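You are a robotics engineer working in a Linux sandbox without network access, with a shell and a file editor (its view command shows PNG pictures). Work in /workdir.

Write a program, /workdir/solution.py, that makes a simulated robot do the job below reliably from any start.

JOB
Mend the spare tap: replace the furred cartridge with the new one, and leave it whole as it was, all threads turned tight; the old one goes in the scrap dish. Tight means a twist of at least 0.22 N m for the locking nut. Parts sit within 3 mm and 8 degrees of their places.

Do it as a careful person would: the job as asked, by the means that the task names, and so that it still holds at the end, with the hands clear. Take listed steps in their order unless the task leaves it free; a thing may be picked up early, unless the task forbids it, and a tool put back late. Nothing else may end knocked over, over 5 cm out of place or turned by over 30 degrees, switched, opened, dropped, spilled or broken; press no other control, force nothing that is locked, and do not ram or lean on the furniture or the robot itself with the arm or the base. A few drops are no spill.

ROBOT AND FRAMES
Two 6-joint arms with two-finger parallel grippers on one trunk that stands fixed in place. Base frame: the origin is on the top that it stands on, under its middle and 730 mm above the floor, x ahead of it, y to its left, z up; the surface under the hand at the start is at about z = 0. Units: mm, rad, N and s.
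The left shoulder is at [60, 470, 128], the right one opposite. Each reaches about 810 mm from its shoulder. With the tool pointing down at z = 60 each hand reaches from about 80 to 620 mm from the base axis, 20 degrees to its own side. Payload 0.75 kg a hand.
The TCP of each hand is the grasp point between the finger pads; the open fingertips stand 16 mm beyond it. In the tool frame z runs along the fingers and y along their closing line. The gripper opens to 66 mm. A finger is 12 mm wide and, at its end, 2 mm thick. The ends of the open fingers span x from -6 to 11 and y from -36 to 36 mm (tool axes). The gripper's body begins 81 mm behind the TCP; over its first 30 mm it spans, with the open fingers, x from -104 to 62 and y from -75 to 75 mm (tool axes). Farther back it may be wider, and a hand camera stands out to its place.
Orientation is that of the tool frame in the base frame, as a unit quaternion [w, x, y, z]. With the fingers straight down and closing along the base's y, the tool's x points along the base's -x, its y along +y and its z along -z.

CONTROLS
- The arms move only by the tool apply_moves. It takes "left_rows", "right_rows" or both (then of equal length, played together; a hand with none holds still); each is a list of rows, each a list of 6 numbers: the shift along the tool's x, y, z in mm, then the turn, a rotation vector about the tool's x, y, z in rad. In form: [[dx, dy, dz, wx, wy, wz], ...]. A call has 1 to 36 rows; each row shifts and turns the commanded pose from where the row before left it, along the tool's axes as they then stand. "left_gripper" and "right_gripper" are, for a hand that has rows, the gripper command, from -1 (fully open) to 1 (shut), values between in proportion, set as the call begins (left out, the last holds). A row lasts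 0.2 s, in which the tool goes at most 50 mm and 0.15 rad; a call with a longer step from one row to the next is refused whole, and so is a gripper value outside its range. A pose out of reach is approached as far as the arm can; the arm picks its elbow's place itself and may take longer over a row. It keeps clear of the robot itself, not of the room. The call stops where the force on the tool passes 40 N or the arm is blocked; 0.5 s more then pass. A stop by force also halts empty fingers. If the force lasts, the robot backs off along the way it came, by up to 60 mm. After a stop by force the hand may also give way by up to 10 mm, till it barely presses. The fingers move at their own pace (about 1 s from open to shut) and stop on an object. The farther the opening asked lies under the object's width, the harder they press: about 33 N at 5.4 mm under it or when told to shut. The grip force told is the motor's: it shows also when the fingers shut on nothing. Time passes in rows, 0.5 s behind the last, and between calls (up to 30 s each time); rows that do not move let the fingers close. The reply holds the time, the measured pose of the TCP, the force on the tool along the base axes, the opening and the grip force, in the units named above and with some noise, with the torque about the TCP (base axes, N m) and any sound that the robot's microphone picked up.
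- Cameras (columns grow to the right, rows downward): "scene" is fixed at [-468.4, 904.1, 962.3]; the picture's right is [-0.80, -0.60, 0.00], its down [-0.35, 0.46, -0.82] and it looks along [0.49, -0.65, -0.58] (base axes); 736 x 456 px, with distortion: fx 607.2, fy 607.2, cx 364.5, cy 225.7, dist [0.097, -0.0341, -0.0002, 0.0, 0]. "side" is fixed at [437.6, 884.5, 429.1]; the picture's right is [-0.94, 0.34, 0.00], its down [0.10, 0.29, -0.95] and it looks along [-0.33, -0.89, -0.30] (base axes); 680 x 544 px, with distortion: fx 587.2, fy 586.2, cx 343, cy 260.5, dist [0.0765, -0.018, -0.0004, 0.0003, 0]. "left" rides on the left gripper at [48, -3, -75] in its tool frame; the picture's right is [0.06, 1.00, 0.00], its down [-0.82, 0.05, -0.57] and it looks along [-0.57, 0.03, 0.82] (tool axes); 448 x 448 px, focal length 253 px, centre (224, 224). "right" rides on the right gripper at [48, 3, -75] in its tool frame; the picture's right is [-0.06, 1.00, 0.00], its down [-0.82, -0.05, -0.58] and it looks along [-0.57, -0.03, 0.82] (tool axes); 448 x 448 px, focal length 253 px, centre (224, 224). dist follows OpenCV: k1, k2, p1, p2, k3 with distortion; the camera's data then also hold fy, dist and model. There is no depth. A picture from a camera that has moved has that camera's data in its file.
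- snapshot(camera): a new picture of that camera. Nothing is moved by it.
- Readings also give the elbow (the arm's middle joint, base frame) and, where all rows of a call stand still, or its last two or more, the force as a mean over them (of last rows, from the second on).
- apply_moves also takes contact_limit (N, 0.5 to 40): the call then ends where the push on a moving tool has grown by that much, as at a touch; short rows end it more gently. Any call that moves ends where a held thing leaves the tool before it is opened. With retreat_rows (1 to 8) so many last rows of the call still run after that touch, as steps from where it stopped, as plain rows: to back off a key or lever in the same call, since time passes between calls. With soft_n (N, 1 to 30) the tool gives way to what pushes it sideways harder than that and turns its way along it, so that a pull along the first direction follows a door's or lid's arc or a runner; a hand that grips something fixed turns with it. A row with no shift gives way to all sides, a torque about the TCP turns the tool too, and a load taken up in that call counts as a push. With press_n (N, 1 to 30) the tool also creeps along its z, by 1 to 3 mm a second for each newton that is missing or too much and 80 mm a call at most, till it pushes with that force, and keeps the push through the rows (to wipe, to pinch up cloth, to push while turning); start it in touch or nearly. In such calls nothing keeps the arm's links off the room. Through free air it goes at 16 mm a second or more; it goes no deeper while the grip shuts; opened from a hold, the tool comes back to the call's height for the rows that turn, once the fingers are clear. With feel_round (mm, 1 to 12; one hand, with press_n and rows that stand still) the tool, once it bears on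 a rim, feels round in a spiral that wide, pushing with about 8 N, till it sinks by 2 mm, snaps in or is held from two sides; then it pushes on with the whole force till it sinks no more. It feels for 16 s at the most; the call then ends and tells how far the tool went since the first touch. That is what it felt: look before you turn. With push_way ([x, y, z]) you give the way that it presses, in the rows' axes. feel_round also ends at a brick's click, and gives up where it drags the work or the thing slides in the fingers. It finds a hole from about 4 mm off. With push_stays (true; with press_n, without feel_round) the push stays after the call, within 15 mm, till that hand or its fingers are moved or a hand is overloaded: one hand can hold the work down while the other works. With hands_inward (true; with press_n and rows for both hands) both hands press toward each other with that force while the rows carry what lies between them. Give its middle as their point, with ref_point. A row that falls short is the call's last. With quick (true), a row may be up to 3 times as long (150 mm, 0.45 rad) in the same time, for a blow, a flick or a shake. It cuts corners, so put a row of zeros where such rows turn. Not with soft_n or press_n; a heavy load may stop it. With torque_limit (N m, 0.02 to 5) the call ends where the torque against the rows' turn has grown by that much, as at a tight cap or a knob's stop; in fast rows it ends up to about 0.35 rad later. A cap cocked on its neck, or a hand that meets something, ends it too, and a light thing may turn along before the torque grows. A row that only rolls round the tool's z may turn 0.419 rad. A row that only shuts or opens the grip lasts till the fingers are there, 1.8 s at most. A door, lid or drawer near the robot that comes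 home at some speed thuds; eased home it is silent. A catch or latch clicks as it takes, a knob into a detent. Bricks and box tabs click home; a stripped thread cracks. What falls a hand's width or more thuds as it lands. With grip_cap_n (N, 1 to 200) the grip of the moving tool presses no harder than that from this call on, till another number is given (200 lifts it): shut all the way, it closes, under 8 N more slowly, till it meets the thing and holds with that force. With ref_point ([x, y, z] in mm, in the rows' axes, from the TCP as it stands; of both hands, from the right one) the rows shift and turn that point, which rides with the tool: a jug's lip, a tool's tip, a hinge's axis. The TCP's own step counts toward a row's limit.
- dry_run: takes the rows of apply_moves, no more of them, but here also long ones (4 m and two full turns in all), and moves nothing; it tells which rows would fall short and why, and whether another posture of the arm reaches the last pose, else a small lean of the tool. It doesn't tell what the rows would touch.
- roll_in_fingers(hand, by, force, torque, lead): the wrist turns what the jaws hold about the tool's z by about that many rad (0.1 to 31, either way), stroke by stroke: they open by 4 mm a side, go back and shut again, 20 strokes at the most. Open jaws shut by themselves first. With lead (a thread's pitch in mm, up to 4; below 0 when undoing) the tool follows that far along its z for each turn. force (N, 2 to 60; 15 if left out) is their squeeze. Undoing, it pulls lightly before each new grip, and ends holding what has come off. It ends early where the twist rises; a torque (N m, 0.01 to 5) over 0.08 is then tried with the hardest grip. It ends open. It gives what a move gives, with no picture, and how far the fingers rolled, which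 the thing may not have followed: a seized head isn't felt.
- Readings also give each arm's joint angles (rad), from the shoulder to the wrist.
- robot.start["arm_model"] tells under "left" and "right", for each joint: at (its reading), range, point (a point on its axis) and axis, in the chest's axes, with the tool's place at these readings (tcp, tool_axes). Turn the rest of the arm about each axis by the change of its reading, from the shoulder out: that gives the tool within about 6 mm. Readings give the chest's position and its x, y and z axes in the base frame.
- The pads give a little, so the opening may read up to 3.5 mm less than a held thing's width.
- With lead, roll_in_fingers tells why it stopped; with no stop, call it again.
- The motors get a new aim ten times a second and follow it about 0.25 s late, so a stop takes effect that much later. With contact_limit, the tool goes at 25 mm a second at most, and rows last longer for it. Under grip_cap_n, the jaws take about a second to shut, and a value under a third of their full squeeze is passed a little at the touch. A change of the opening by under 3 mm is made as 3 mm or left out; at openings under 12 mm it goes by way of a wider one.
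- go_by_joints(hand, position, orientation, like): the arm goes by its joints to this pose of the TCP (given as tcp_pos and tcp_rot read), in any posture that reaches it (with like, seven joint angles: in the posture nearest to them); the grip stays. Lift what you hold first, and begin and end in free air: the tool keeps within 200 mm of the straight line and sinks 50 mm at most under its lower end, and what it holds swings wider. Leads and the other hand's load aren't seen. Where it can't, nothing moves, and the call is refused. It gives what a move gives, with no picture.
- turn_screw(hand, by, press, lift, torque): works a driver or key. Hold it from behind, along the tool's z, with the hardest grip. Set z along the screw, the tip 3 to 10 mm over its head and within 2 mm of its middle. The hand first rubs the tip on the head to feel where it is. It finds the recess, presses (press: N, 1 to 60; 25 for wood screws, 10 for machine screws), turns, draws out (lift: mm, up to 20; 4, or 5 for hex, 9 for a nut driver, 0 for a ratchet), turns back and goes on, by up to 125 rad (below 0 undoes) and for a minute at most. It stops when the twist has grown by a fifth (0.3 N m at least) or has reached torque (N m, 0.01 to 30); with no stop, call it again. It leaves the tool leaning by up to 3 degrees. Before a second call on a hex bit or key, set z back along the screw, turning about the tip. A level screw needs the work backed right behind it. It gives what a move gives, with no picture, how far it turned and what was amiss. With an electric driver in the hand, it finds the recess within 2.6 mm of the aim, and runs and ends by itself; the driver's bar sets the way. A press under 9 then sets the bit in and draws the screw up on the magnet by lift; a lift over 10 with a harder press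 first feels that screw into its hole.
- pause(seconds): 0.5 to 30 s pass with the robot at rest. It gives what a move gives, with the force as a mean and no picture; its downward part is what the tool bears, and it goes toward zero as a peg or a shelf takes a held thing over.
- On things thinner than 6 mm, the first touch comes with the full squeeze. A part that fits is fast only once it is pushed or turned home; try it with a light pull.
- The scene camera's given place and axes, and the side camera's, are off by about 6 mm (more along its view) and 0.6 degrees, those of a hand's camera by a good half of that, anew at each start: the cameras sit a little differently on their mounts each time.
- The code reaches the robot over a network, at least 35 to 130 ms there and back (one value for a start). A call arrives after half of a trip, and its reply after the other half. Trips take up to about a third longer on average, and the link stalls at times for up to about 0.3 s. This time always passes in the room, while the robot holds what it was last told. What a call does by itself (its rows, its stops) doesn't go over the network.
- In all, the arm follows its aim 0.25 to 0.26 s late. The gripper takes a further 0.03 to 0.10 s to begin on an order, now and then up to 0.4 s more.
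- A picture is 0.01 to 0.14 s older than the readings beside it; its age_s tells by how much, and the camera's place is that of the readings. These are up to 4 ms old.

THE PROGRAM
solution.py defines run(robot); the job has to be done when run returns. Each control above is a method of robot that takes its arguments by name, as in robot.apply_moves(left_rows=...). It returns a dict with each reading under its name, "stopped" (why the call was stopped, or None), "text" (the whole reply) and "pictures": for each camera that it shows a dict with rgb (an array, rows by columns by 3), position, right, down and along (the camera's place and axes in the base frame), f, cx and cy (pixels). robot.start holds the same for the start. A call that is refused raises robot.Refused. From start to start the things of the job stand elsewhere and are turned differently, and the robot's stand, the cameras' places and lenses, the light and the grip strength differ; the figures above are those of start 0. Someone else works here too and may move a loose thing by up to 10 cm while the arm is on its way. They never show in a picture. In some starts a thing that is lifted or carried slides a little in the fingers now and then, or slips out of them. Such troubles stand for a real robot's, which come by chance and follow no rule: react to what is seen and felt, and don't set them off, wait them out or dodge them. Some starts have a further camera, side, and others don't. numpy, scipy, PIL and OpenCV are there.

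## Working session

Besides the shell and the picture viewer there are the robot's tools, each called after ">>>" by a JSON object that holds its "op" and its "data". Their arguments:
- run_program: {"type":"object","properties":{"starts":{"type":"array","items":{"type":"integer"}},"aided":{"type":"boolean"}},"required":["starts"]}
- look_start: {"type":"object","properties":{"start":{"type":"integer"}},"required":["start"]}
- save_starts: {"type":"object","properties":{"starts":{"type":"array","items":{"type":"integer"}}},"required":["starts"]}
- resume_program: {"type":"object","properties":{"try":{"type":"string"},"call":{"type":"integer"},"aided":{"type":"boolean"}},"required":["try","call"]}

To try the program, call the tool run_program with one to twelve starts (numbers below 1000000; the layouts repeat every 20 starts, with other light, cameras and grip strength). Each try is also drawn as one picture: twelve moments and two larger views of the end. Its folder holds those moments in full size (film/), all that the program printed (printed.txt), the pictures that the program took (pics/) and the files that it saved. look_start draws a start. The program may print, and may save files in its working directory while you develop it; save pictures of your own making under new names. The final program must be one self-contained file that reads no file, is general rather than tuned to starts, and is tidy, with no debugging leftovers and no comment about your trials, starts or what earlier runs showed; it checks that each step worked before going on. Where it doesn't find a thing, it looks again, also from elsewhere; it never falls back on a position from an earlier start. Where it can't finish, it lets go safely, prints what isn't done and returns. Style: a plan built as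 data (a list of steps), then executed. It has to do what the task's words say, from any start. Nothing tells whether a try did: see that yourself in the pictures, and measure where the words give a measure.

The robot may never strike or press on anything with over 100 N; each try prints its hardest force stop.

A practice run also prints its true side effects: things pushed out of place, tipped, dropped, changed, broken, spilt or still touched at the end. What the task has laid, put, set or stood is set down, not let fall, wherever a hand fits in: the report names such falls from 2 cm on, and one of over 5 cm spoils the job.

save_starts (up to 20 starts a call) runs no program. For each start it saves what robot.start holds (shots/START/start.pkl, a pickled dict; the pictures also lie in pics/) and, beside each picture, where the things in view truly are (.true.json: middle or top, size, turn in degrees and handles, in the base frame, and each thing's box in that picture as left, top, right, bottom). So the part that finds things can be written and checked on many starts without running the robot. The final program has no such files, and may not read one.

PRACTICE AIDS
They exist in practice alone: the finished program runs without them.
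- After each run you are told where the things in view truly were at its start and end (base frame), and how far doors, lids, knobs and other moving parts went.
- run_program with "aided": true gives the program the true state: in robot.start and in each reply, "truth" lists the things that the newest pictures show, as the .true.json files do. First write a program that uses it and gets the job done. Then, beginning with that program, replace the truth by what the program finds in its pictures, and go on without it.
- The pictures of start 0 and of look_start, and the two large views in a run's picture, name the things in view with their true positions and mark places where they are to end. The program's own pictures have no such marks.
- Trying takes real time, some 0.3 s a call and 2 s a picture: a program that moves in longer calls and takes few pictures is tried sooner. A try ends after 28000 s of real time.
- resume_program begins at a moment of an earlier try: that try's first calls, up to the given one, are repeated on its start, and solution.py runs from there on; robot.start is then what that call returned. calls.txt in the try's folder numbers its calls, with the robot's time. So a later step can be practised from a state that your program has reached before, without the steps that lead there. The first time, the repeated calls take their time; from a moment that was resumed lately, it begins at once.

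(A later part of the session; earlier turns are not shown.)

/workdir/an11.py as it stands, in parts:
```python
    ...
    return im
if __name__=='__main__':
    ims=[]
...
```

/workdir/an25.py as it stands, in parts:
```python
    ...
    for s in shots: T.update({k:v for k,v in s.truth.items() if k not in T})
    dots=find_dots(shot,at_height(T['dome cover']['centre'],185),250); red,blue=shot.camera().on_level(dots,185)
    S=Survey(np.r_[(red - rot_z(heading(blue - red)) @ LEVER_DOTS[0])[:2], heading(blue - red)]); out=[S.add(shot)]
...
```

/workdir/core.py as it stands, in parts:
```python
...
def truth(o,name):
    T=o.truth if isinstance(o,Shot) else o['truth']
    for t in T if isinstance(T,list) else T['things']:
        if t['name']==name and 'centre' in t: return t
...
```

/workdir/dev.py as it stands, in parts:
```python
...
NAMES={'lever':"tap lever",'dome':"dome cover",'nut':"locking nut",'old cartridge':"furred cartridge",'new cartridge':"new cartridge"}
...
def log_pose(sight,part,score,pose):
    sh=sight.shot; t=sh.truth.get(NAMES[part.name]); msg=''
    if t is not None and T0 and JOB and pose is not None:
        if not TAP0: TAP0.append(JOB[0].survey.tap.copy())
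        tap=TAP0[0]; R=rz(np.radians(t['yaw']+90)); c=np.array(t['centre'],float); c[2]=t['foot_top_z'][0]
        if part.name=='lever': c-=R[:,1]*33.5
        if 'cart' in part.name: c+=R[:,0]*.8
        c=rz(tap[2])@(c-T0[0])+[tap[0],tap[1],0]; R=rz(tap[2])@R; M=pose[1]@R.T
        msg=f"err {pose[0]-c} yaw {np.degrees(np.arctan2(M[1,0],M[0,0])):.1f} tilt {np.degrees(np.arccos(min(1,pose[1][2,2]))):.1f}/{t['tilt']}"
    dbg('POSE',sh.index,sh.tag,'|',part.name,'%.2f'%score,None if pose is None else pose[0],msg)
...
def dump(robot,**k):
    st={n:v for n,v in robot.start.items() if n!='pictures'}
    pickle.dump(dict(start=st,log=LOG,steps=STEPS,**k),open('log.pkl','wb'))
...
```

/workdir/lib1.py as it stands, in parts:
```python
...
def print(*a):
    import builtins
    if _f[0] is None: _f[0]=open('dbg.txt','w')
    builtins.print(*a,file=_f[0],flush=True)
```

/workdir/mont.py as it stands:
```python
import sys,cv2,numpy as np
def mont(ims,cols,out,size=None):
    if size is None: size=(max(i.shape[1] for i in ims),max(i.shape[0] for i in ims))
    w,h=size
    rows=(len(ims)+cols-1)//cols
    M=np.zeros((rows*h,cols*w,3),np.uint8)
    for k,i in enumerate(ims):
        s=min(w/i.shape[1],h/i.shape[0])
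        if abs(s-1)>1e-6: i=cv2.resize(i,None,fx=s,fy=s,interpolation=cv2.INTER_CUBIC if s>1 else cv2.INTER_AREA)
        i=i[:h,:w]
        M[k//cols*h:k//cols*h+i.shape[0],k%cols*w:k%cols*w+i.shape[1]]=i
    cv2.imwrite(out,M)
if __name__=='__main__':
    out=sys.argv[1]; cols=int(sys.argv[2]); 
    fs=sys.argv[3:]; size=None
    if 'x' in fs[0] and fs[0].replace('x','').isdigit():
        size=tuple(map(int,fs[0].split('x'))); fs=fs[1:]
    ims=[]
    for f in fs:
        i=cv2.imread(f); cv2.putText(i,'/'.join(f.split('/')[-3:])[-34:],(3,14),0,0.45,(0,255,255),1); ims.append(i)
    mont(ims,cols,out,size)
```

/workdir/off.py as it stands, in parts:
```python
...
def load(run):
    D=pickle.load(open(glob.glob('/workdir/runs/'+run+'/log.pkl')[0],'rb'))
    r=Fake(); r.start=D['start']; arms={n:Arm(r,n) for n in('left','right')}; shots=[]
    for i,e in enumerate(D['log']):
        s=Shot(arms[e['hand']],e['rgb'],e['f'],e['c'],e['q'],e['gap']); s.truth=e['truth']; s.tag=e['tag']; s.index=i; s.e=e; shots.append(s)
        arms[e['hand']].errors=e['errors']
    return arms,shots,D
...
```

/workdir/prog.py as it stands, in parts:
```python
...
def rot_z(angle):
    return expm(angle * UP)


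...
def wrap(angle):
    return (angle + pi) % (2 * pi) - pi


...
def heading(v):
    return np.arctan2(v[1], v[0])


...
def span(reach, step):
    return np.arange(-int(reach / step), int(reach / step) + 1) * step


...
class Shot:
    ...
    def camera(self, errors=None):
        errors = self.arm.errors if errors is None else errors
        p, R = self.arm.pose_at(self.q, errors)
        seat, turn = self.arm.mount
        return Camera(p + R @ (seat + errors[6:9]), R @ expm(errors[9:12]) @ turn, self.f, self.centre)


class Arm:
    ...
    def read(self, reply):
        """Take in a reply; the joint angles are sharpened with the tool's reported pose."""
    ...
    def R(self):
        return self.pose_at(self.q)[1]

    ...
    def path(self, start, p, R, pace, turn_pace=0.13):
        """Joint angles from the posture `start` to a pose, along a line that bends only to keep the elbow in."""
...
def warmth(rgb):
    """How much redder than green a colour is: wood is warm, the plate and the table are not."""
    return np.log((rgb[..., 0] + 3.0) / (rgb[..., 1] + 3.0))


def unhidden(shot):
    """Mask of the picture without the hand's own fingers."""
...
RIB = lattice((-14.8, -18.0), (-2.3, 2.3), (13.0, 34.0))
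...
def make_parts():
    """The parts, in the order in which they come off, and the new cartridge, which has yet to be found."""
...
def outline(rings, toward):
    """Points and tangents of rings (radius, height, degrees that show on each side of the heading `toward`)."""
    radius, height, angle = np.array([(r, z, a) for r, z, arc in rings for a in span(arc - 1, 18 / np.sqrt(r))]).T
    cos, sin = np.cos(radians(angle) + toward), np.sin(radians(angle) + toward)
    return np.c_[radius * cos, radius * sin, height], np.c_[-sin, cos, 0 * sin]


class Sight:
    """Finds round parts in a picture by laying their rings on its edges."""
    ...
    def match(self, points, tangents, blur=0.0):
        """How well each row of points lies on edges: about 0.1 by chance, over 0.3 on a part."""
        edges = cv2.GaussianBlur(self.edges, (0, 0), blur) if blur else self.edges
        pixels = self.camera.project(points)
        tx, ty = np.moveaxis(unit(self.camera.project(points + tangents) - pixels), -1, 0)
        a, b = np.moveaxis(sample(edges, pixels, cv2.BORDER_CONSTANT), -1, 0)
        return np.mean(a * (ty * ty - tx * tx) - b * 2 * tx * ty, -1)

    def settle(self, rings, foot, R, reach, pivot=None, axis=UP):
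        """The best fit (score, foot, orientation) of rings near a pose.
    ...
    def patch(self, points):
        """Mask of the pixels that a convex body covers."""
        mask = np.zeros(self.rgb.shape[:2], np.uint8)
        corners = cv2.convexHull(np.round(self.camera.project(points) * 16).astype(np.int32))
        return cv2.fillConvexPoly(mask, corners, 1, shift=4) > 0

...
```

```bash
cd /workdir && for s in 70 71; do grep -n "TROUBLE" runs/026_start$s/dbg.txt | head -3 | cut -c1-300; done; tail -n +1 runs/026_start70/dbg.txt | grep -n -B14 -m1 TROUBLE | cut -c1-220; echo; sed -n 108,136p runs/025_start72/calls.txt | tr '\n' ';'; ls runs/025_start72/pics | grep png | tr '\n' ' '
```

```text
56:TROUBLE a pose is out of reach [('find_part', 1000), ('inspect', 1174), ('travel', 1087), ('go', 352), ('step', 329), ('path', 311)] 44
70:TROUBLE a pose is out of reach [('find_part', 1000), ('inspect', 1174), ('travel', 1087), ('go', 352), ('step', 329), ('path', 311)] 55
84:TROUBLE a pose is out of reach [('find_part', 1000), ('inspect', 1174), ('travel', 1087), ('go', 352), ('step', 329), ('path', 311)] 66
62:TROUBLE a pose is out of reach [('find_part', 1000), ('inspect', 1174), ('travel', 1087), ('go', 352), ('step', 329), ('path', 311)] 52
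80:TROUBLE a pose is out of reach [('find_part', 1000), ('inspect', 1174), ('travel', 1087), ('go', 352), ('step', 329), ('path', 311)] 67
98:TROUBLE a pose is out of reach [('find_part', 1000), ('inspect', 1174), ('travel', 1087), ('go', 352), ('step', 329), ('path', 311)] 82
42-rectangle (np.float32(0.54520273), array([ 162. , -273. ,   -1.1]))
43-rectangle (np.float32(0.54520273), array([ 162. , -273. ,   -1.1]))
44-===== find the new cartridge 36
45-find 15 new cartridge 0.52 [288.9 -78.4  15. ]
46-l t 87.6 n 1 to [310. 390. 300.] e [ 1.8  1.2 -5.6] [ 0.7  1.2 -0.1] F [ 0.   0.4 -3.6] gap 66.0
47-r t 95.4 n 1 to [288.9 -78.4 107. ] e [-1.7 -0.3 -0.2] [0.  0.4 0. ] F [2.8 4.6 2.4] gap 66.0
48-rib 60 33.0 75
49-POSE 16 inspect new cartridge | new cartridge 0.57 [288.  -78.5  15. ] err [-0.6 -0.2  0. ] yaw 96.5 tilt 0.0/0
50-rib 60 33.0 75
51-r t 101.9 n 1 to [288.9 -78.4 107. ] e [-0.4  0.7  0.2] [-0.  -0.1 -0.1] F [-3.7 -4.5 -3. ] gap 66.0
52-rib -60 42.0 85
53-POSE 17 inspect new cartridge | new cartridge 0.56 [288.1 -78.5  15. ] err [-0.6 -0.2  0. ] yaw 96.5 tilt 0.0/0
54-rib -60 42.0 85
55-r t 109.1 n 1 to [ 310. -390.  300.] e [ 1.8  0.6 -1.9] [-0.5  0.4 -0.1] F [-2.  -1.8 -1.3] gap 66.0
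56:TROUBLE a pose is out of reach [('find_part', 1000), ('inspect', 1174), ('travel', 1087), ('go', 352), ('step', 329), ('path', 311)] 44

108 238.7 s apply_moves;109 239.9 s apply_moves;110 242.1 s apply_moves;111 242.2 s snapshot;112 248.9 s apply_moves;113 250.1 s apply_moves;114 255.1 s apply_moves;115 256.5 s apply_moves;116 257.9 s apply_moves;117 258.0 s snapshot;118 260.6 s apply_moves;119 262.0 s apply_moves;120 263.4 s apply_moves;121 265.6 s apply_moves;122 267.5 s apply_moves;123 268.3 s apply_moves;124 269.2 s apply_moves;125 272.1 s apply_moves;126 272.9 s apply_moves;127 273.9 s apply_moves;128 275.3 s apply_moves;129 277.1 s apply_moves;130 278.9 s apply_moves;131 280.7 s apply_moves;132 282.5 s apply_moves;133 285.9 s apply_moves;134 287.7 s apply_moves;135 289.5 s apply_moves;136 291.3 s apply_moves;000_left.png 000_right.png 000_scene.png 000_side.png 007_left.png 009_left.png 011_left.png 014_left.png 017_left.png 019_left.png 022_left.png 024_left.png 027_left.png 031_right.png 034_right.png 036_right.png 039_right.png 042_right.png 044_right.png 047_right.png 051_right.png 058_left.png 067_left.png 075_left.png 079_left.png 088_left.png 097_left.png 103_left.png 132_left.png 139_left.png 146_right.png 183_right.png 196_right.png 217_right.png 230_right.png 244_right.png 253_right.png 263_right.png 
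```

```bash
cd /workdir && for s in 68 72; do grep -B12 "TROUBLE the rib" runs/026_start$s/dbg.txt | cut -c1-200; echo; done; grep -A6 -m1 "TROUBLE" runs/026_start73/dbg.txt | cut -c1-200
```

```text
r t 358.8 n 1 to [148.2 -92.8  56. ] e [ 0.6 -0.  -0.4] [ 0.1 -0.1  0.3] F [-1.2 -2.9 -3. ] gap 48.6
shut 31.2 p [147.9 -92.1  56.3] F [1.3 5.3 0.1]
r t 363.0 n 1 to [147.9 -92.1 186. ] e [-0.5 -0.4 -0.7] [-0.2  0.1 -0.1] F [3.  9.6 3.5] gap 31.2
r t 367.4 n 1 to [156.  -17.5 186. ] e [-0.8  1.   1.2] [ 0.5 -0.2 -0.2] F [-0.2 -5.  -4. ] gap 31.2
follow 74 74 [-0.8 -0.1  0. ]
neck 0.49 [127.3  39.6   0. ]
tap [127.3  40.1  -1.5] [ 0.  -0.6  0. ]
r t 369.7 n 1 to [127.3  39.6 186. ] e [-0.8 -0.3  0.8] [ 0.1  0.2 -0.1] F [ -1.5 -14.9  -7.4] gap 31.2
rib -62 9.0 30
POSE 37 held new cartridge | new cartridge 0.45 [127.1  41.6 144.1] err [0.7 0.3 0.1] yaw -89.9 tilt 0.1/0
in hand [-0.8  1.1  0. ] [0. 0. 0.]
rib -62 9.0 30
TROUBLE the rib of the new cartridge is not to be seen [('bring', 1019), ('mount', 1308)] 174

r t 322.0 n 3 to [138.  -86.8  56. ] e [ 0.2 -0.5 -0.1] [-0.   0.1  0.3] F [-0.4 -0.2 -2.6] gap 49.3
shut 29.9 p [138.  -86.1  56.3] F [ 0.   1.3 -0.2]
r t 326.2 n 1 to [138.  -86.1 186. ] e [0.7 1.4 1.1] [-0.  -0.1  0. ] F [ 0.3  1.4 -1.2] gap 29.9
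r t 331.2 n 1 to [217.2  -8.6 186. ] e [0.4 0.1 1.7] [ 0.6 -0.2 -0.2] F [-1.3 -4.6 -4.1] gap 29.9
follow 51 41 [-0.1  0.3  0. ]
neck 0.44 [186.4  44.7   0. ]
tap [186.2  45.2   0.1] [ 0.2 -0.5  0. ]
r t 333.5 n 1 to [186.4  44.7 186. ] e [ 0.2 -0.9  0.7] [ 0.2  0.1 -0. ] F [2.1 8.3 3.8] gap 29.9
rib 73 4.0 13
POSE 34 held new cartridge | new cartridge 0.34 [184.2  45.2 145.8] err [-1.  -0.   1.8] yaw -150.0 tilt 1.3/0
in hand [-2.  -0.4  1.5] [ 0.6 -1.1  0. ]
rib 73 4.0 13
TROUBLE the rib of the new cartridge is not to be seen [('bring', 1019), ('mount', 1308)] 154

TROUBLE stopped in row 10 (left hand): the held thing left the tool; the commanded pose is now the measured one [('bring', 1024), ('set_down', 1284), ('hover', 1219), ('travel', 1087), ('go', 352), ('
bear 0 at [255.2 161.8 169. ] F [-1.4  1.5 -2.4] gap 0.0
shut 0.0 p [255.2 161.6 169.1] F [-0.7  0.3 -1.8]
l t 155.3 n 1 to [255.2 161.5 203. ] e [ 1.7  0.7 -1.5] [ 0.4 -0.4  0. ] F [-0.3 -1.   0.9] gap 61.4
===== take the lever off 67
l t 158.8 n 1 to [241.9 180.1 240. ] e [ 0.8  0.5 -1.5] [ 0.7 -0.4 -0. ] F [-1.6  2.3 -3. ] gap 66.1
find 21 lever 0.3 [219.3 183.1  15. ]
```

```bash
cd /workdir && for s in 68 72; do grep -n "new cartridge\|^rib" runs/026_start$s/dbg.txt | uniq | cut -c1-170; echo; done
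```

```text
47:===== find the new cartridge 43
48:find 15 new cartridge 0.45 [156.5 -93.2  15. ]
50:rib 37 153.0 239
51:POSE 17 inspect new cartridge | new cartridge 0.55 [155.6 -92.6  15. ] err [-0.5 -0.8  0. ] yaw -98.9 tilt 0.0/0
52:rib 37 152.0 239
148:===== fit the new cartridge 145
150:ROUTE new cartridge board -> tap right [-0.  0.] [128.   40.2 111. ] -1.4986210085055782
152:rib 17 106.0 142
153:POSE 31 above new cartridge | new cartridge 0.56 [155.4 -92.7  15. ] err [-0.8 -1.   0. ] yaw -82.5 tilt 0.0/0
160:===== fit the new cartridge 157
163:find 33 new cartridge 0.55 [149.5 -93.1  15. ]
165:rib 34 208.0 274
166:POSE 34 inspect new cartridge | new cartridge 0.54 [148.6 -92.5  15. ] err [-0.4 -0.1  0. ] yaw -88.0 tilt 0.0/0
167:rib 34 208.0 275
169:ROUTE new cartridge board -> tap right [15.  0.] [128.   40.2 111. ] -1.4986210085055782
171:rib -18 117.0 146
172:POSE 35 above new cartridge | new cartridge 0.58 [148.2 -92.8  15. ] err [-0.8 -0.4  0. ] yaw -89.8 tilt 0.0/0
181:rib -62 9.0 30
182:POSE 37 held new cartridge | new cartridge 0.45 [127.1  41.6 144.1] err [0.7 0.3 0.1] yaw -89.9 tilt 0.1/0
184:rib -62 9.0 30
185:TROUBLE the rib of the new cartridge is not to be seen [('bring', 1019), ('mount', 1308)] 174
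190:rib 58 39.0 78
191:POSE 38 held new cartridge | new cartridge 0.49 [128.  -89.8  50.5] err [ 0.1 -0.1  0.5] yaw -90.0 tilt 0.4/0
193:rib 58 39.0 78
199:rib -37 57.0 111
200:POSE 39 left new cartridge | new cartridge 0.62 [130.1 -88.7  15. ] err [0.2 0.1 0. ] yaw -89.9 tilt 0.0/0
201:===== fit the new cartridge 186
204:find 41 new cartridge 0.58 [130.8 -88.7  15. ]
206:rib 13 278.0 293
207:POSE 42 inspect new cartridge | new cartridge 0.49 [129.8 -87.9  15. ] err [-0.   0.9  0. ] yaw 5.0 tilt 0.0/0
208:rib 13 278.0 293
210:ROUTE new cartridge board -> tap right [-0.  0.] [127.3  39.6 111. ] -1.4810559431538035
212:rib -4 127.0 136
213:POSE 43 above new cartridge | new cartridge 0.56 [129.7 -88.3  15. ] err [-0.1  0.6  0. ] yaw 2.0 tilt 0.0/0
222:rib -2 251.0 365
223:POSE 45 held new cartridge | new cartridge 0.48 [127.6  39.9 145.7] err [ 0.4 -0.6  0.7] yaw 0.4 tilt 0.2/0
225:rib -2 251.0 364
234:rib -5 120.0 134
235:POSE 47 left new cartridge | new cartridge 0.51 [128.2  39.9 111.5] err [ 1.  -0.6  0.5] yaw -0.4 tilt 0.0/0
248:rib -20 203.0 253
249:POSE 49 tap for nut | new cartridge 0.49 [127.1  40.1 111. ] err [-0.1 -0.4  0. ] yaw 121.3 tilt 0.0/0

44:===== find the new cartridge 36
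45:find 15 new cartridge 0.56 [137.9 -87.8  15. ]
47:rib 47 105.0 168
48:POSE 16 inspect new cartridge | new cartridge 0.53 [138.4 -86.8  15. ] err [0.1 0.3 0. ] yaw -149.9 tilt 0.0/0
49:rib 47 102.0 165
148:===== fit the new cartridge 141
150:ROUTE new cartridge board -> tap right [30. 15.] [186.3  44.9 111. ] 0.07578227399641906
152:rib -75 -3.0 10
153:POSE 32 above new cartridge | new cartridge 0.49 [138.  -86.8  15. ] err [-0.3  0.3  0. ] yaw -149.9 tilt 0.0/0
162:rib 73 4.0 13
163:POSE 34 held new cartridge | new cartridge 0.34 [184.2  45.2 145.8] err [-1.  -0.   1.8] yaw -150.0 tilt 1.3/0
165:rib 73 4.0 13
166:TROUBLE the rib of the new cartridge is not to be seen [('bring', 1019), ('mount', 1308)] 154
170:rib 75 1.0 7
171:POSE 35 held new cartridge | new cartridge 0.40 [297.2 -24.7  50.8] err [-1.1  0.9  1.8] yaw -150.1 tilt 0.7/1
173:rib 75 1.0 7
179:rib -75 -8.0 12
180:POSE 36 left new cartridge | new cartridge 0.57 [297.5 -22.2  15. ] err [0.1 1.4 0. ] yaw -150.0 tilt 0.0/0
181:===== fit the new cartridge 165
183:find 37 new cartridge 0.54 [296.3 -22.7  15. ]
185:rib 75 7.0 16
186:POSE 38 inspect new cartridge | new cartridge 0.56 [297.3 -21.9  15. ] err [-0.   1.7  0. ] yaw -150.0 tilt 0.0/0
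187:rib 75 7.0 16
189:rib -32 272.0 316
190:POSE 39 inspect new cartridge | new cartridge 0.46 [296.  -22.6  15. ] err [-1.3  1.   0. ] yaw 0.9 tilt 0.0/0
191:rib -33 272.0 315
193:ROUTE new cartridge board -> tap right [15. 15.] [186.4  44.7 111. ] 0.08952087110792922
195:rib -15 279.0 330
196:POSE 40 above new cartridge | new cartridge 0.47 [296.2 -22.9  15. ] err [-1.1  0.7  0. ] yaw 1.0 tilt 0.0/0
204:===== fit the new cartridge 189
206:find 41 new cartridge 0.46 [290.5 -23.2  15. ]
208:rib 75 4.0 14
209:POSE 42 inspect new cartridge | new cartridge 0.59 [291.1 -22.1  15. ] err [-0.2  1.5  0. ] yaw -3.0 tilt 0.0/0
210:rib 75 4.0 14
212:rib -29 306.0 336
213:POSE 43 inspect new cartridge | new cartridge 0.44 [290.2 -23.   15. ] err [-1.2  0.6  0. ] yaw 0.2 tilt 0.0/0
214:rib -29 305.0 335
216:ROUTE new cartridge board -> tap right [15. 15.] [186.4  44.7 111. ] 0.08952087110792922
218:rib -16 290.0 342
219:POSE 44 above new cartridge | new cartridge 0.47 [290.2 -22.8  15. ] err [-1.1  0.9  0. ] yaw 0.2 tilt 0.0/0
228:rib -12 399.0 564
229:POSE 46 held new cartridge | new cartridge 0.44 [188.9  44.4 138.5] err [3.2 0.6 2.5] yaw -0.2 tilt 5.3/5
231:rib -12 399.0 564
243:rib -14 221.0 248
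244:POSE 48 left new cartridge | new cartridge 0.55 [185.5  45.3 112.4] err [-0.2 -0.5  1.4] yaw -1.2 tilt 0.0/0
257:rib -28 181.0 207
258:POSE 50 tap for nut | new cartridge 0.50 [186.1  46.1 111. ] err [0.4 0.3 0. ] yaw -0.0 tilt 0.0/0
```

```bash
cd /workdir && python3 - <<'E'
import cv2
from mont import mont
ims=[]
for n in ['139_left','146_right','183_right','196_right','217_right','230_right']:
    im=cv2.imread(f'runs/025_start72/pics/{n}.png'); cv2.putText(im,n,(3,14),0,0.5,(0,255,255),1); ims.append(im)
mont(ims,3,'v/a.png')
E
ls runs/025_start72/film; grep -n snapshot runs/025_start72/calls.txt | tr '\n' ' '
```

```text
00_0s.png
01_24s.png
02_51s.png
03_81s.png
04_107s.png
05_128s.png
06_162s.png
07_192s.png
08_249s.png
09_311s.png
10_366s.png
11_449s.png
5:5 11.9 s snapshot 7:7 13.4 s snapshot 9:9 16.9 s snapshot 11:11 20.5 s snapshot 13:13 24.5 s snapshot 15:15 28.2 s snapshot 17:17 34.6 s snapshot 19:19 38.6 s snapshot 21:21 42.4 s snapshot 24:24 55.1 s snapshot 26:26 59.2 s snapshot 28:28 63.1 s snapshot 30:30 66.5 s snapshot 32:32 72.9 s snapshot 34:34 77.1 s snapshot 36:36 80.7 s snapshot 39:39 90.1 s snapshot 44:44 102.2 s snapshot 51:51 115.5 s snapshot 58:58 127.2 s snapshot 61:61 135.3 s snapshot 68:68 150.3 s snapshot 75:75 162.3 s snapshot 80:80 171.5 s snapshot 104:104 230.8 s snapshot 111:111 242.2 s snapshot 117:117 258.0 s snapshot 150:150 316.6 s snapshot 162:162 337.9 s snapshot 181:181 373.4 s snapshot 193:193 395.0 s snapshot 206:206 418.3 s snapshot 214:214 433.1 s snapshot 224:224 448.7 s snapshot 
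```

View /workdir/v/a.png

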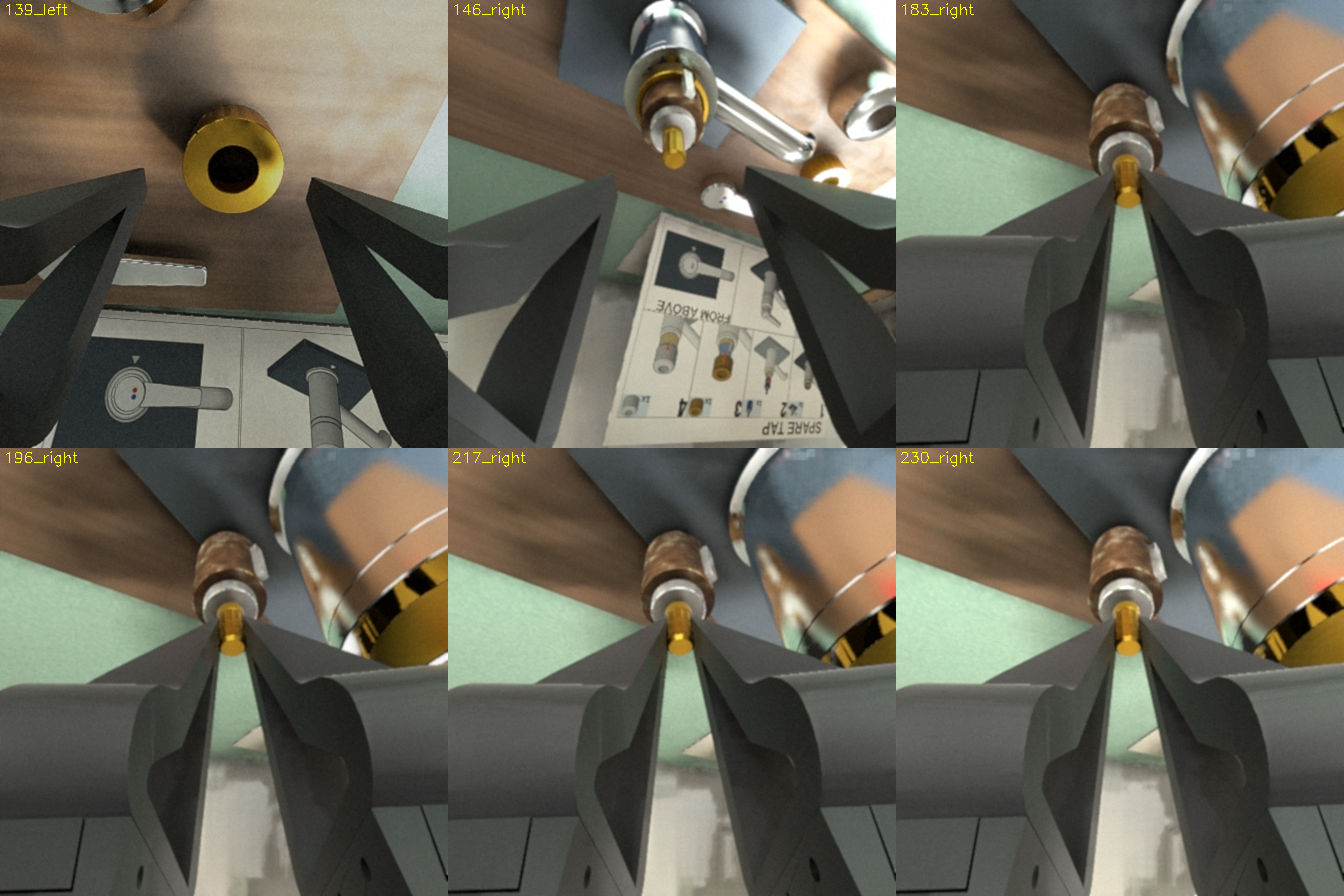

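```bash
cd /workdir && python3 - <<'E'
import pickle,cv2
from mont import mont
ims=[]
for run,idx in (('026_start68',[17,31,34,42,43,45]),('026_start72',[16,32,39,40,43,46]),('026_start70',[16,17]),):
    D=pickle.load(open(f'runs/{run}/log.pkl','rb'))['log']
    for i in idx:
        e=D[i]; im=cv2.resize(e['rgb'][30:210,150:300,::-1].copy(),None,fx=1.6,fy=1.6,interpolation=cv2.INTER_CUBIC)
        cv2.putText(im,f"{run[-2:]} {i} {e['tag'][:7]}",(3,14),0,0.45,(0,255,255),1); ims.append(im)
mont(ims,6,'v/a.png')
E
```

```text
(no output)
```

View /workdir/v/a.png

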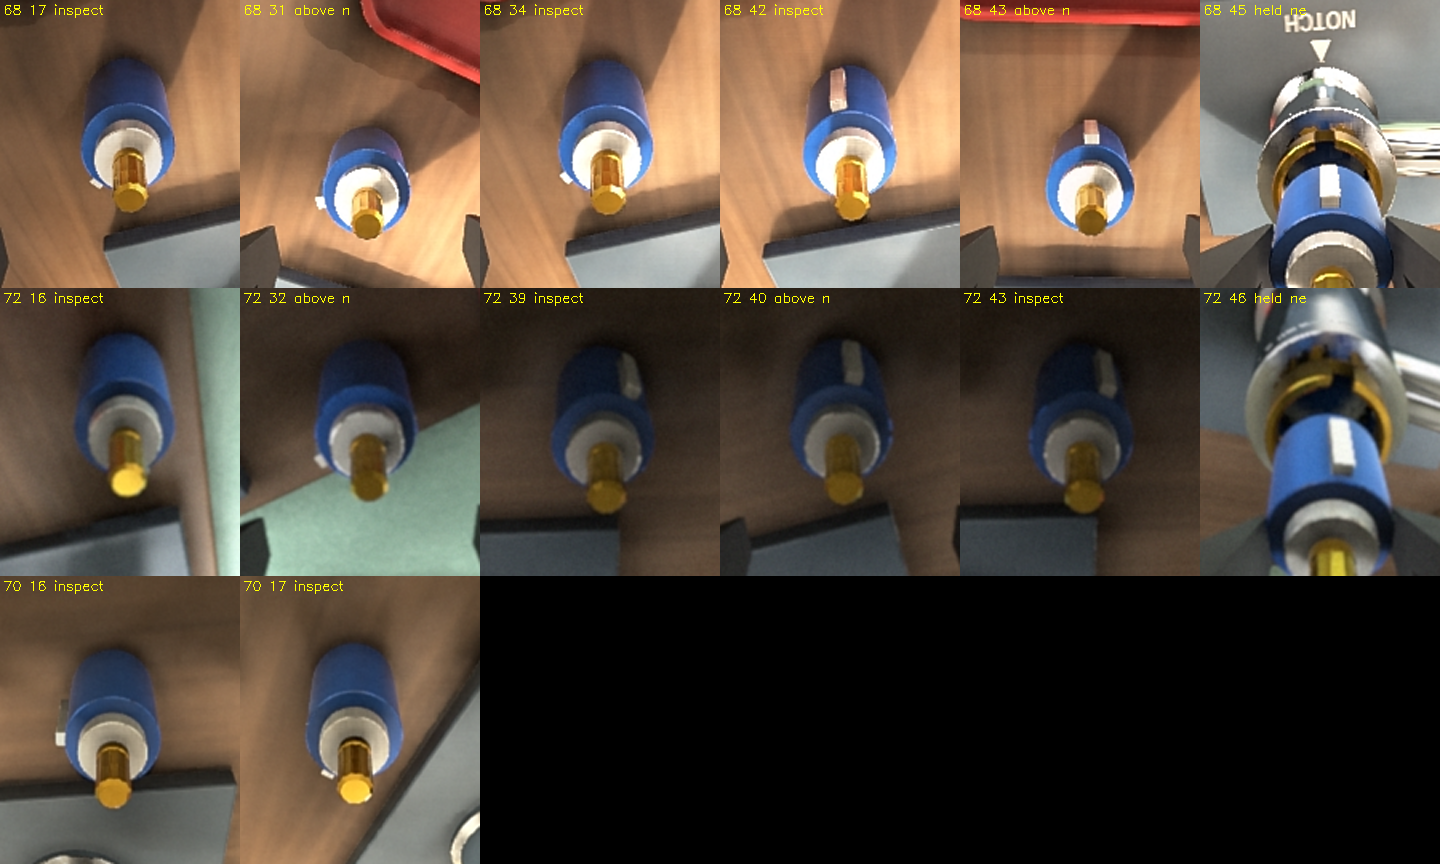

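```bash
cd /workdir && cat > an26.py <<'E'
from off import *
import re
def true_pose(sh,name,D,T0):
    t=sh.truth.get(NAMES[name])
    if t is None: return None
    tap=D['tap']; R=rot_z(np.radians(t['yaw']+90)); c=np.array(t['centre'],float); c[2]=t['foot_top_z'][0]
    if 'cart' in name: c+=R[:,0]*.8
    return rot_z(tap[2])@(c-T0)+[tap[0],tap[1],0], rot_z(tap[2])@R, t['tilt']
def rib(self,foot,R,k0,k1):
    def cylinder(radius, low, high):
        return self.patch(foot + outline([(radius, low, 180), (radius, high, 180)], 0)[0] @ R.T)
    wall = cylinder(14.5, 1, 37) & ~cylinder(12, 37, 43) & (unhidden(self.shot) > 0)
    blue = warmth(self.rgb[..., ::-1]) - warmth(self.rgb)
    light = np.log(self.rgb[..., :2].sum(-1) + 6)
    white = np.clip(np.minimum(2 - 4 * blue / max(np.median(blue[wall]), 0.5), (light - np.median(light[wall])-k0)/k1), -1, 1)
    turns = heading((foot - self.camera.p) @ R) + radians(span(75, 1))
    ribs = [self.patch(foot + RIB @ (R @ rot_z(turn)).T) & wall for turn in turns]
    scores = gaussian_filter1d([white[rib].sum() for rib in ribs], 2.0, mode="nearest")
    best = scores.argmax()
    return wrap(turns[best]),scores[best],ribs[best].sum(),best-75
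if __name__=='__main__':
  part=make_parts()['new cartridge']; rows=[]
  for run in sorted(glob.glob('runs/02[2346]_*')):
    try: arms,shots,D=load(run[5:])
    except Exception: continue
    if D.get('tap') is None: continue
    T0=[np.array(s.truth['dome cover']['centre'])*[1,1,0] for s in shots if 'dome cover' in s.truth][0]
    for s in shots:
        if re.match('(inspect|above|held|left) new',s.tag):
            s.arm.errors=s.e['errors']; tp=true_pose(s,'new cartridge',D,T0)
            if tp is None or tp[2]>3: continue
            si=Sight(s); sc,foot,R=si.settle(part.rings,tp[0],tp[1],(3,3,0,0))
            if sc<.3: continue
            off=np.degrees(wrap(-heading((foot-si.camera.p)@R)))
            r=[run[5:],s.index,s.tag[:5],round(off)]
            for k in ((-9,1),(.3,.2),(.4,.2)):
                t,a,n,b=rib(si,foot,R,*k); r+=[(round(np.degrees(t),1),round(a/max(n,1),2),int(a),int(b))]
            rows.append(r)
  pickle.dump(rows,open('/tmp/rib.pkl','wb'))
E
python3 an26.py && python3 - <<'E'
import pickle,numpy as np
rows=pickle.load(open('/tmp/rib.pkl','rb'))
for k in (4,5,6):
    ok=[r for r in rows if abs(r[3])<48]; 
    print('variant',k,len(ok),'ratio min/5%',np.percentile([r[k][1] for r in ok],[0,5,50]),'err',np.percentile([abs(r[k][0]) for r in ok],[50,95,100]),'n',min(r[k][2] for r in ok))
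    bad=sorted([(r[k][1],r[k][2],r[k][3],r[0],r[1]) for r in rows if abs(r[k][0])>12 and abs(r[k][3])<60],reverse=True)[:5]; print(bad)
    print(sorted([(r[k][1],r[k][2],r[3],r[0],r[1]) for r in ok])[:4])
print([(r[3],r[5]) for r in rows if 48<=abs(r[3])<100])
E
```

```text
variant 4 89 ratio min/5% [0.65  0.734 0.86 ] err [ 0.5   4.38 10.  ] n 82
[(np.float64(0.79), 114, -17, '026_start68', 35), (np.float64(0.78), 132, 50, '024_start58', 17), (np.float64(0.77), 210, 34, '026_start68', 34), (np.float64(0.75), 107, 18, '026_start68', 31), (np.float64(0.72), 116, 49, '022_start50', 31)]
[(np.float64(0.65), 241, -2, '026_start68', 45), (np.float64(0.68), 315, -5, '022_start46', 45), (np.float64(0.71), 314, 10, '022_start51', 32), (np.float64(0.72), 329, 3, '022_start46', 34)]
variant 5 89 ratio min/5% [0.04  0.432 0.68 ] err [0.5 3.2 7.6] n 6
[(np.float64(0.62), 58, 56, '026_start71', 30), (np.float64(0.58), 55, 57, '026_start71', 18), (np.float64(0.56), 64, 54, '026_start71', 21), (np.float64(0.53), 54, 56, '026_start71', 27), (np.float64(0.52), 42, 59, '026_start71', 24)]
[(np.float64(0.04), 6, 43, '022_start44', 43), (np.float64(0.33), 122, -2, '026_start68', 45), (np.float64(0.34), 155, -5, '022_start46', 45), (np.float64(0.35), 162, 3, '022_start46', 34)]
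variant 6 89 ratio min/5% [0.    0.368 0.62 ] err [  0.6    5.04 118.3 ] n 0
[(np.float64(0.55), 44, 59, '026_start71', 30), (np.float64(0.48), 50, 56, '026_start71', 21)]
[(np.float32(0.0), 0, 43, '022_start44', 43), (np.float64(0.22), 81, -2, '026_start68', 45), (np.float64(0.26), 118, -5, '022_start46', 45), (np.float64(0.27), 122, 3, '022_start46', 34)]
[(97, (np.float64(-172.1), np.float64(-0.05), 0, -75)), (92, (np.float64(-167.2), np.float64(0.26), 4, -75)), (-77, (np.float64(16.3), np.float64(0.58), 42, -61)), (49, (np.float64(-0.8), np.float64(0.85), 135, 48)), (73, (np.float64(-10.5), np.float64(0.55), 34, 63)), (80, (np.float64(-11.9), np.float64(0.37), 15, 68)), (-80, (np.float64(4.6), np.float64(-0.07), 0, -75)), (94, (np.float64(-18.9), np.float64(-0.15), -2, 75)), (92, (np.float64(-161.6), np.float64(0.28), 3, -70)), (92, (np.float64(-16.6), np.float64(-0.03), 0, 75)), (61, (np.float64(3.7), np.float64(0.55), 29, 65)), (85, (np.float64(-27.0), np.float64(0.51), 45, 58)), (62, (np.float64(-4.2), np.float64(0.71), 67, 58)), (-74, (np.float64(7.2), np.float64(0.52), 22, -67)), (81, (np.float64(-6.4), np.float64(0.08), 1, 75)), (57, (np.float64(5.0), np.float64(0.48), 32, 62)), (-77, (np.float64(6.0), np.float64(0.28), 8, -71)), (63, (np.float64(-129.4), np.float64(0.59), 28, -66)), (-55, (np.float64(-0.2), np.float64(0.9), 112, -55)), (96, (np.float64(-171.1), np.float64(0.22), 3, -75)), (97, (np.float64(-172.5), np.float64(-0.16), -2, -75)), (80, (np.float64(-9.3), np.float64(0.36), 10, 71)), (57, (np.float64(1.0), np.float64(0.69), 59, 58)), (61, (np.float64(-130.3), np.float64(0.48), 16, -69)), (-56, (np.float64(-1.0), np.float64(0.87), 96, -57)), (95, (np.float64(-160.9), np.float64(0.58), 24, -66)), (72, (np.float64(-0.8), np.float64(-0.56), -5, 71)), (73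, (np.float64(-135.0), np.float64(0.41), 11, -62)), (73, (np.float64(-147.8), np.float64(0.02), 0, -75)), (72, (np.float64(-113.9), np.float64(0.15), 14, -42)), (87, (np.float64(-22.0), np.float64(0.34), 18, 65)), (85, (np.float64(-21.7), np.float64(0.42), 27, 63)), (86, (np.float64(-21.7), np.float64(0.45), 29, 64)), (85, (np.float64(-22.4), np.float64(0.43), 29, 63)), (85, (np.float64(-19.2), np.float64(0.61), 31, 66)), (-73, (np.float64(5.2), np.float64(0.32), 11, -68)), (-71, (np.float64(9.9), np.float64(0.58), 40, -61)), (-71, (np.float64(9.5), np.float64(0.48), 32, -61)), (-72, (np.float64(10.0), np.float64(0.38), 23, -62)), (-71, (np.float64(12.5), np.float64(0.46), 38, -58)), (87, (np.float64(-12.0), np.float64(-0.18), -2, 75)), (91, (np.float64(-166.3), np.float64(-0.54), -6, -75)), (-90, (np.float64(19.3), np.float64(-0.04), 0, -71))]
```

```bash
cd /workdir && python3 - <<'E'
s=open('an26.py').read()
s=s.replace("return wrap(turns[best]),scores[best],ribs[best].sum(),best-75","""mean=lambda im,m: im[m].mean() if m.any() else np.nan
    fl=[self.patch(foot + RIB @ (R @ rot_z(turns[best]+radians(d))).T) & wall & ~ribs[best] for d in (-22,22)]
    return wrap(turns[best]),scores[best],ribs[best].sum(),best-75,[mean(white,ribs[best])-mean(white,f) for f in fl],[mean(light,ribs[best])-mean(light,f) for f in fl]""")
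s=s.replace("for k in ((-9,1),(.3,.2),(.4,.2)):","for k in ((-9,1),):").replace("t,a,n,b=rib(si,foot,R,*k); r+=[(round(np.degrees(t),1),round(a/max(n,1),2),int(a),int(b))]","t,a,n,b,w,l=rib(si,foot,R,*k); r+=[round(float(np.degrees(t)),1),round(float(a/max(n,1)),2),int(a),int(b),np.round(w,2),np.round(l,2)]")
open('an26.py','w').write(s)
E
python3 an26.py && python3 - <<'E'
import pickle,numpy as np
rows=pickle.load(open('/tmp/rib.pkl','rb'))
ok=[r for r in rows if abs(r[4])<12 and abs(r[7])<53]; bad=[r for r in rows if abs(r[4])>=12 and abs(r[7])<53]
print(len(ok),len(bad))
print('true, worst by white');[print(r) for r in sorted(ok,key=lambda r:np.nanmin(r[8]))[:4]]
print('true, worst by light');[print(r) for r in sorted(ok,key=lambda r:np.nanmin(r[9]))[:4]]
print('false');[print(r) for r in sorted(bad,key=lambda r:-r[5])[:9]]
E
```

```text
93 16
true, worst by white
['023_start58', 23, 'inspe', -55, 2.8, 0.89, 131, -52, array([-0.06,  1.75], dtype=float32), array([-0.02,  0.63], dtype=float32)]
['026_start68', 42, 'inspe', 8, 5.1, 0.95, 280, 13, array([1.71, 0.04], dtype=float32), array([0.65, 0.44], dtype=float32)]
['026_start68', 43, 'above', -6, 2.0, 0.93, 126, -4, array([1.61, 0.07], dtype=float32), array([0.75, 0.68], dtype=float32)]
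['022_start42', 31, 'above', -31, 6.3, 0.97, 140, -25, array([0.27, 0.32], dtype=float32), array([0.11, 0.6 ], dtype=float32)]
true, worst by light
['024_start56', 16, 'inspe', 57, -11.0, 0.75, 132, 46, array([1.08, 0.7 ], dtype=float32), array([ 0.58, -0.32], dtype=float32)]
['023_start56', 16, 'inspe', 57, -10.0, 0.64, 112, 47, array([1.1 , 0.61], dtype=float32), array([ 0.47, -0.29], dtype=float32)]
['022_start42', 35, 'left ', -39, 7.4, 0.89, 108, -32, array([0.41, 0.69], dtype=float32), array([-0.28,  0.53], dtype=float32)]
['022_start44', 41, 'above', 38, -7.1, 0.85, 99, 31, array([0.54, 0.71], dtype=float32), array([ 0.51, -0.21], dtype=float32)]
false
['026_start68', 35, 'above', 72, -88.8, 0.79, 114, -17, array([0.21, 0.03], dtype=float32), array([-0.15, -0.07], dtype=float32)]
['024_start58', 17, 'inspe', -56, 106.0, 0.78, 132, 50, array([ 1.59, -0.21], dtype=float32), array([ 0.34, -0.27], dtype=float32)]
['026_start68', 34, 'inspe', 122, -88.1, 0.77, 210, 34, array([1.18, 0.59], dtype=float32), array([ 0.12, -0.25], dtype=float32)]
['026_start68', 31, 'above', 100, -81.6, 0.75, 107, 18, array([0.07, 0.47], dtype=float32), array([ 0.11, -0.24], dtype=float32)]
['022_start50', 31, 'above', 62, -13.2, 0.72, 116, 49, array([ 1.38, -0.18], dtype=float32), array([ 0.35, -0.63], dtype=float32)]
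['026_start68', 17, 'inspe', 136, -98.9, 0.64, 154, 37, array([1.06, 0.59], dtype=float32), array([ 0.14, -0.26], dtype=float32)]
['026_start72', 16, 'inspe', -163, -149.8, 0.59, 100, 47, array([1.31, 0.27], dtype=float32), array([ 0.19, -0.28], dtype=float32)]
['023_start62', 16, 'inspe', 103, -53.6, 0.55, 83, 49, array([0.75, 0.32], dtype=float32), array([ 0.27, -0.29], dtype=float32)]
['026_start68', 39, 'left ', 72, -108.9, 0.55, 59, -37, array([0.73, 1.02], dtype=float32), array([-0.03,  0.18], dtype=float32)]
```

```bash
cd /workdir && cat > an27.py <<'E'
from an26 import *
import os
part=make_parts()['new cartridge']
if not os.path.exists('/tmp/ribdata.pkl'):
  data=[]
  for run in sorted(glob.glob('runs/02[2346]_*')):
    try: arms,shots,D=load(run[5:])
    except Exception: continue
    if D.get('tap') is None: continue
    T0=[np.array(s.truth['dome cover']['centre'])*[1,1,0] for s in shots if 'dome cover' in s.truth][0]
    for s in shots:
        if re.match('(inspect|above|held|left) new',s.tag):
            s.arm.errors=s.e['errors']; tp=true_pose(s,'new cartridge',D,T0)
            if tp is None or tp[2]>8: continue
            self=Sight(s); sc,foot,R=self.settle(part.rings,tp[0],tp[1],(3,3,0,0))
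            if sc<.3 or tp[2]>3: continue
            cylinder=lambda radius, low, high: self.patch(foot + outline([(radius, low, 180), (radius, high, 180)], 0)[0] @ R.T)
            wall = cylinder(14.5, 1, 37) & ~cylinder(12, 37, 43) & (unhidden(self.shot) > 0)
            turns = heading((foot - self.camera.p) @ R) + radians(span(75, 1))
            ribs = np.array([self.patch(foot + RIB @ (R @ rot_z(turn)).T)[wall] for turn in turns])
            data.append((run[5:],s.index,s.tag[:4],self.rgb[wall],ribs,np.degrees(wrap(turns))))
  pickle.dump(data,open('/tmp/ribdata.pkl','wb'))
data=pickle.load(open('/tmp/ribdata.pkl','rb'))
def ev(name,f):
    rows=[]
    for run,i,tag,rgb,ribs,turns in data:
        best,q=f(rgb,ribs); rows.append((run,i,tag,round(-turns[75]),round(turns[best],1),round(float(q),2),best-75))
    ok=[r for r in rows if abs(r[3])<48]; bad=[r for r in rows if abs(r[4])>12 and abs(r[6])<53]
    print(name,'true q',np.percentile([r[5] for r in ok],[0,3,10,50]).round(2).tolist(),'err',np.percentile([abs(r[4]) for r in ok],[50,90,100]),'held',np.percentile([abs(r[4]) for r in ok if r[2]=='held'],[50,90,100]),'false q',sorted([r[5] for r in bad])[::-1][:4])
def mk(k0,k1,mode):
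    def f(rgb,ribs):
        blue = warmth(rgb[..., ::-1]) - warmth(rgb); light=np.log(rgb[:,:2].sum(-1)+6); light-=np.median(light)
        w0=2-4*blue/max(np.median(blue),.5); w1=(light-k0)/k1
        white=np.clip({'min':np.minimum(w0,w1),'mean':(np.clip(w0,-1,1)+np.clip(w1,-1,1))/2,'blue':w0,'light':w1}[mode],-1,1)
        sc=gaussian_filter1d(ribs@white,2.,mode='nearest'); b=sc.argmax()
        if sc[b]<30: return b,-1
        return b,np.percentile(light[ribs[b]],50)
    return f
ev('blue',mk(0,1,'blue'))
for k in ((0.1,.2),(.2,.2),(.3,.2),(.4,.2)):
    for m in('min','mean','light'): ev(f'{m}{k}',mk(*k,m))
E
python3 an27.py
```

```text
blue true q [0.35, 0.43, 0.65, 0.84] err [ 0.5  1.6 10. ] held [0.5 1.4 1.4] false q [0.36, 0.36, 0.35, 0.3]
min(0.1, 0.2) true q [0.37, 0.61, 0.66, 0.85] err [0.5 1.5 2.8] held [0.5 1.4 1.4] false q [0.38, 0.35, 0.31]
mean(0.1, 0.2) true q [0.36, 0.52, 0.66, 0.85] err [0.5 1.8 5.4] held [0.4 1.1 3.4] false q [0.6, 0.58, 0.51, 0.48]
light(0.1, 0.2) true q [0.31, 0.48, 0.66, 0.85] err [0.7 3.2 8.4] held [0.7 3.8 8.4] false q [0.42, 0.41, 0.41, 0.4]
min(0.2, 0.2) true q [0.37, 0.62, 0.67, 0.85] err [0.5 1.6 7.6] held [0.5 1.4 1.4] false q [0.35]
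mean(0.2, 0.2) true q [0.37, 0.58, 0.66, 0.84] err [0.5 1.8 4.4] held [0.4 0.7 1.4] false q [0.62, 0.51, 0.47, 0.47]
light(0.2, 0.2) true q [0.37, 0.62, 0.66, 0.85] err [0.7 3.3 8.6] held [0.6 1.1 2.4] false q [0.52, 0.5, 0.49, 0.46]
min(0.3, 0.2) true q [-1.0, 0.64, 0.67, 0.85] err [0.5 2.4 7.6] held [0.5 1.4 3.7] false q [-1.0]
mean(0.3, 0.2) true q [0.39, 0.6, 0.66, 0.84] err [0.5 1.6 3.4] held [0.4 1.4 1.7] false q [0.51, 0.35]
light(0.3, 0.2) true q [-1.0, 0.64, 0.67, 0.85] err [0.7 4.  9.6] held [0.5 1.1 3.7] false q [0.6, 0.58, 0.54, 0.51]
min(0.4, 0.2) true q [-1.0, 0.64, 0.68, 0.85] err [  0.6   2.9 118.3] held [  0.4   2.6 118.3] false q []
mean(0.4, 0.2) true q [0.41, 0.62, 0.67, 0.85] err [0.5 1.5 2.8] held [0.4 1.4 2.7] false q [-1.0]
light(0.4, 0.2) true q [-1.0, 0.64, 0.68, 0.86] err [  0.7   4.4 118.3] held [  0.4   2.6 118.3] false q [0.64, 0.59, 0.59, 0.58]
```

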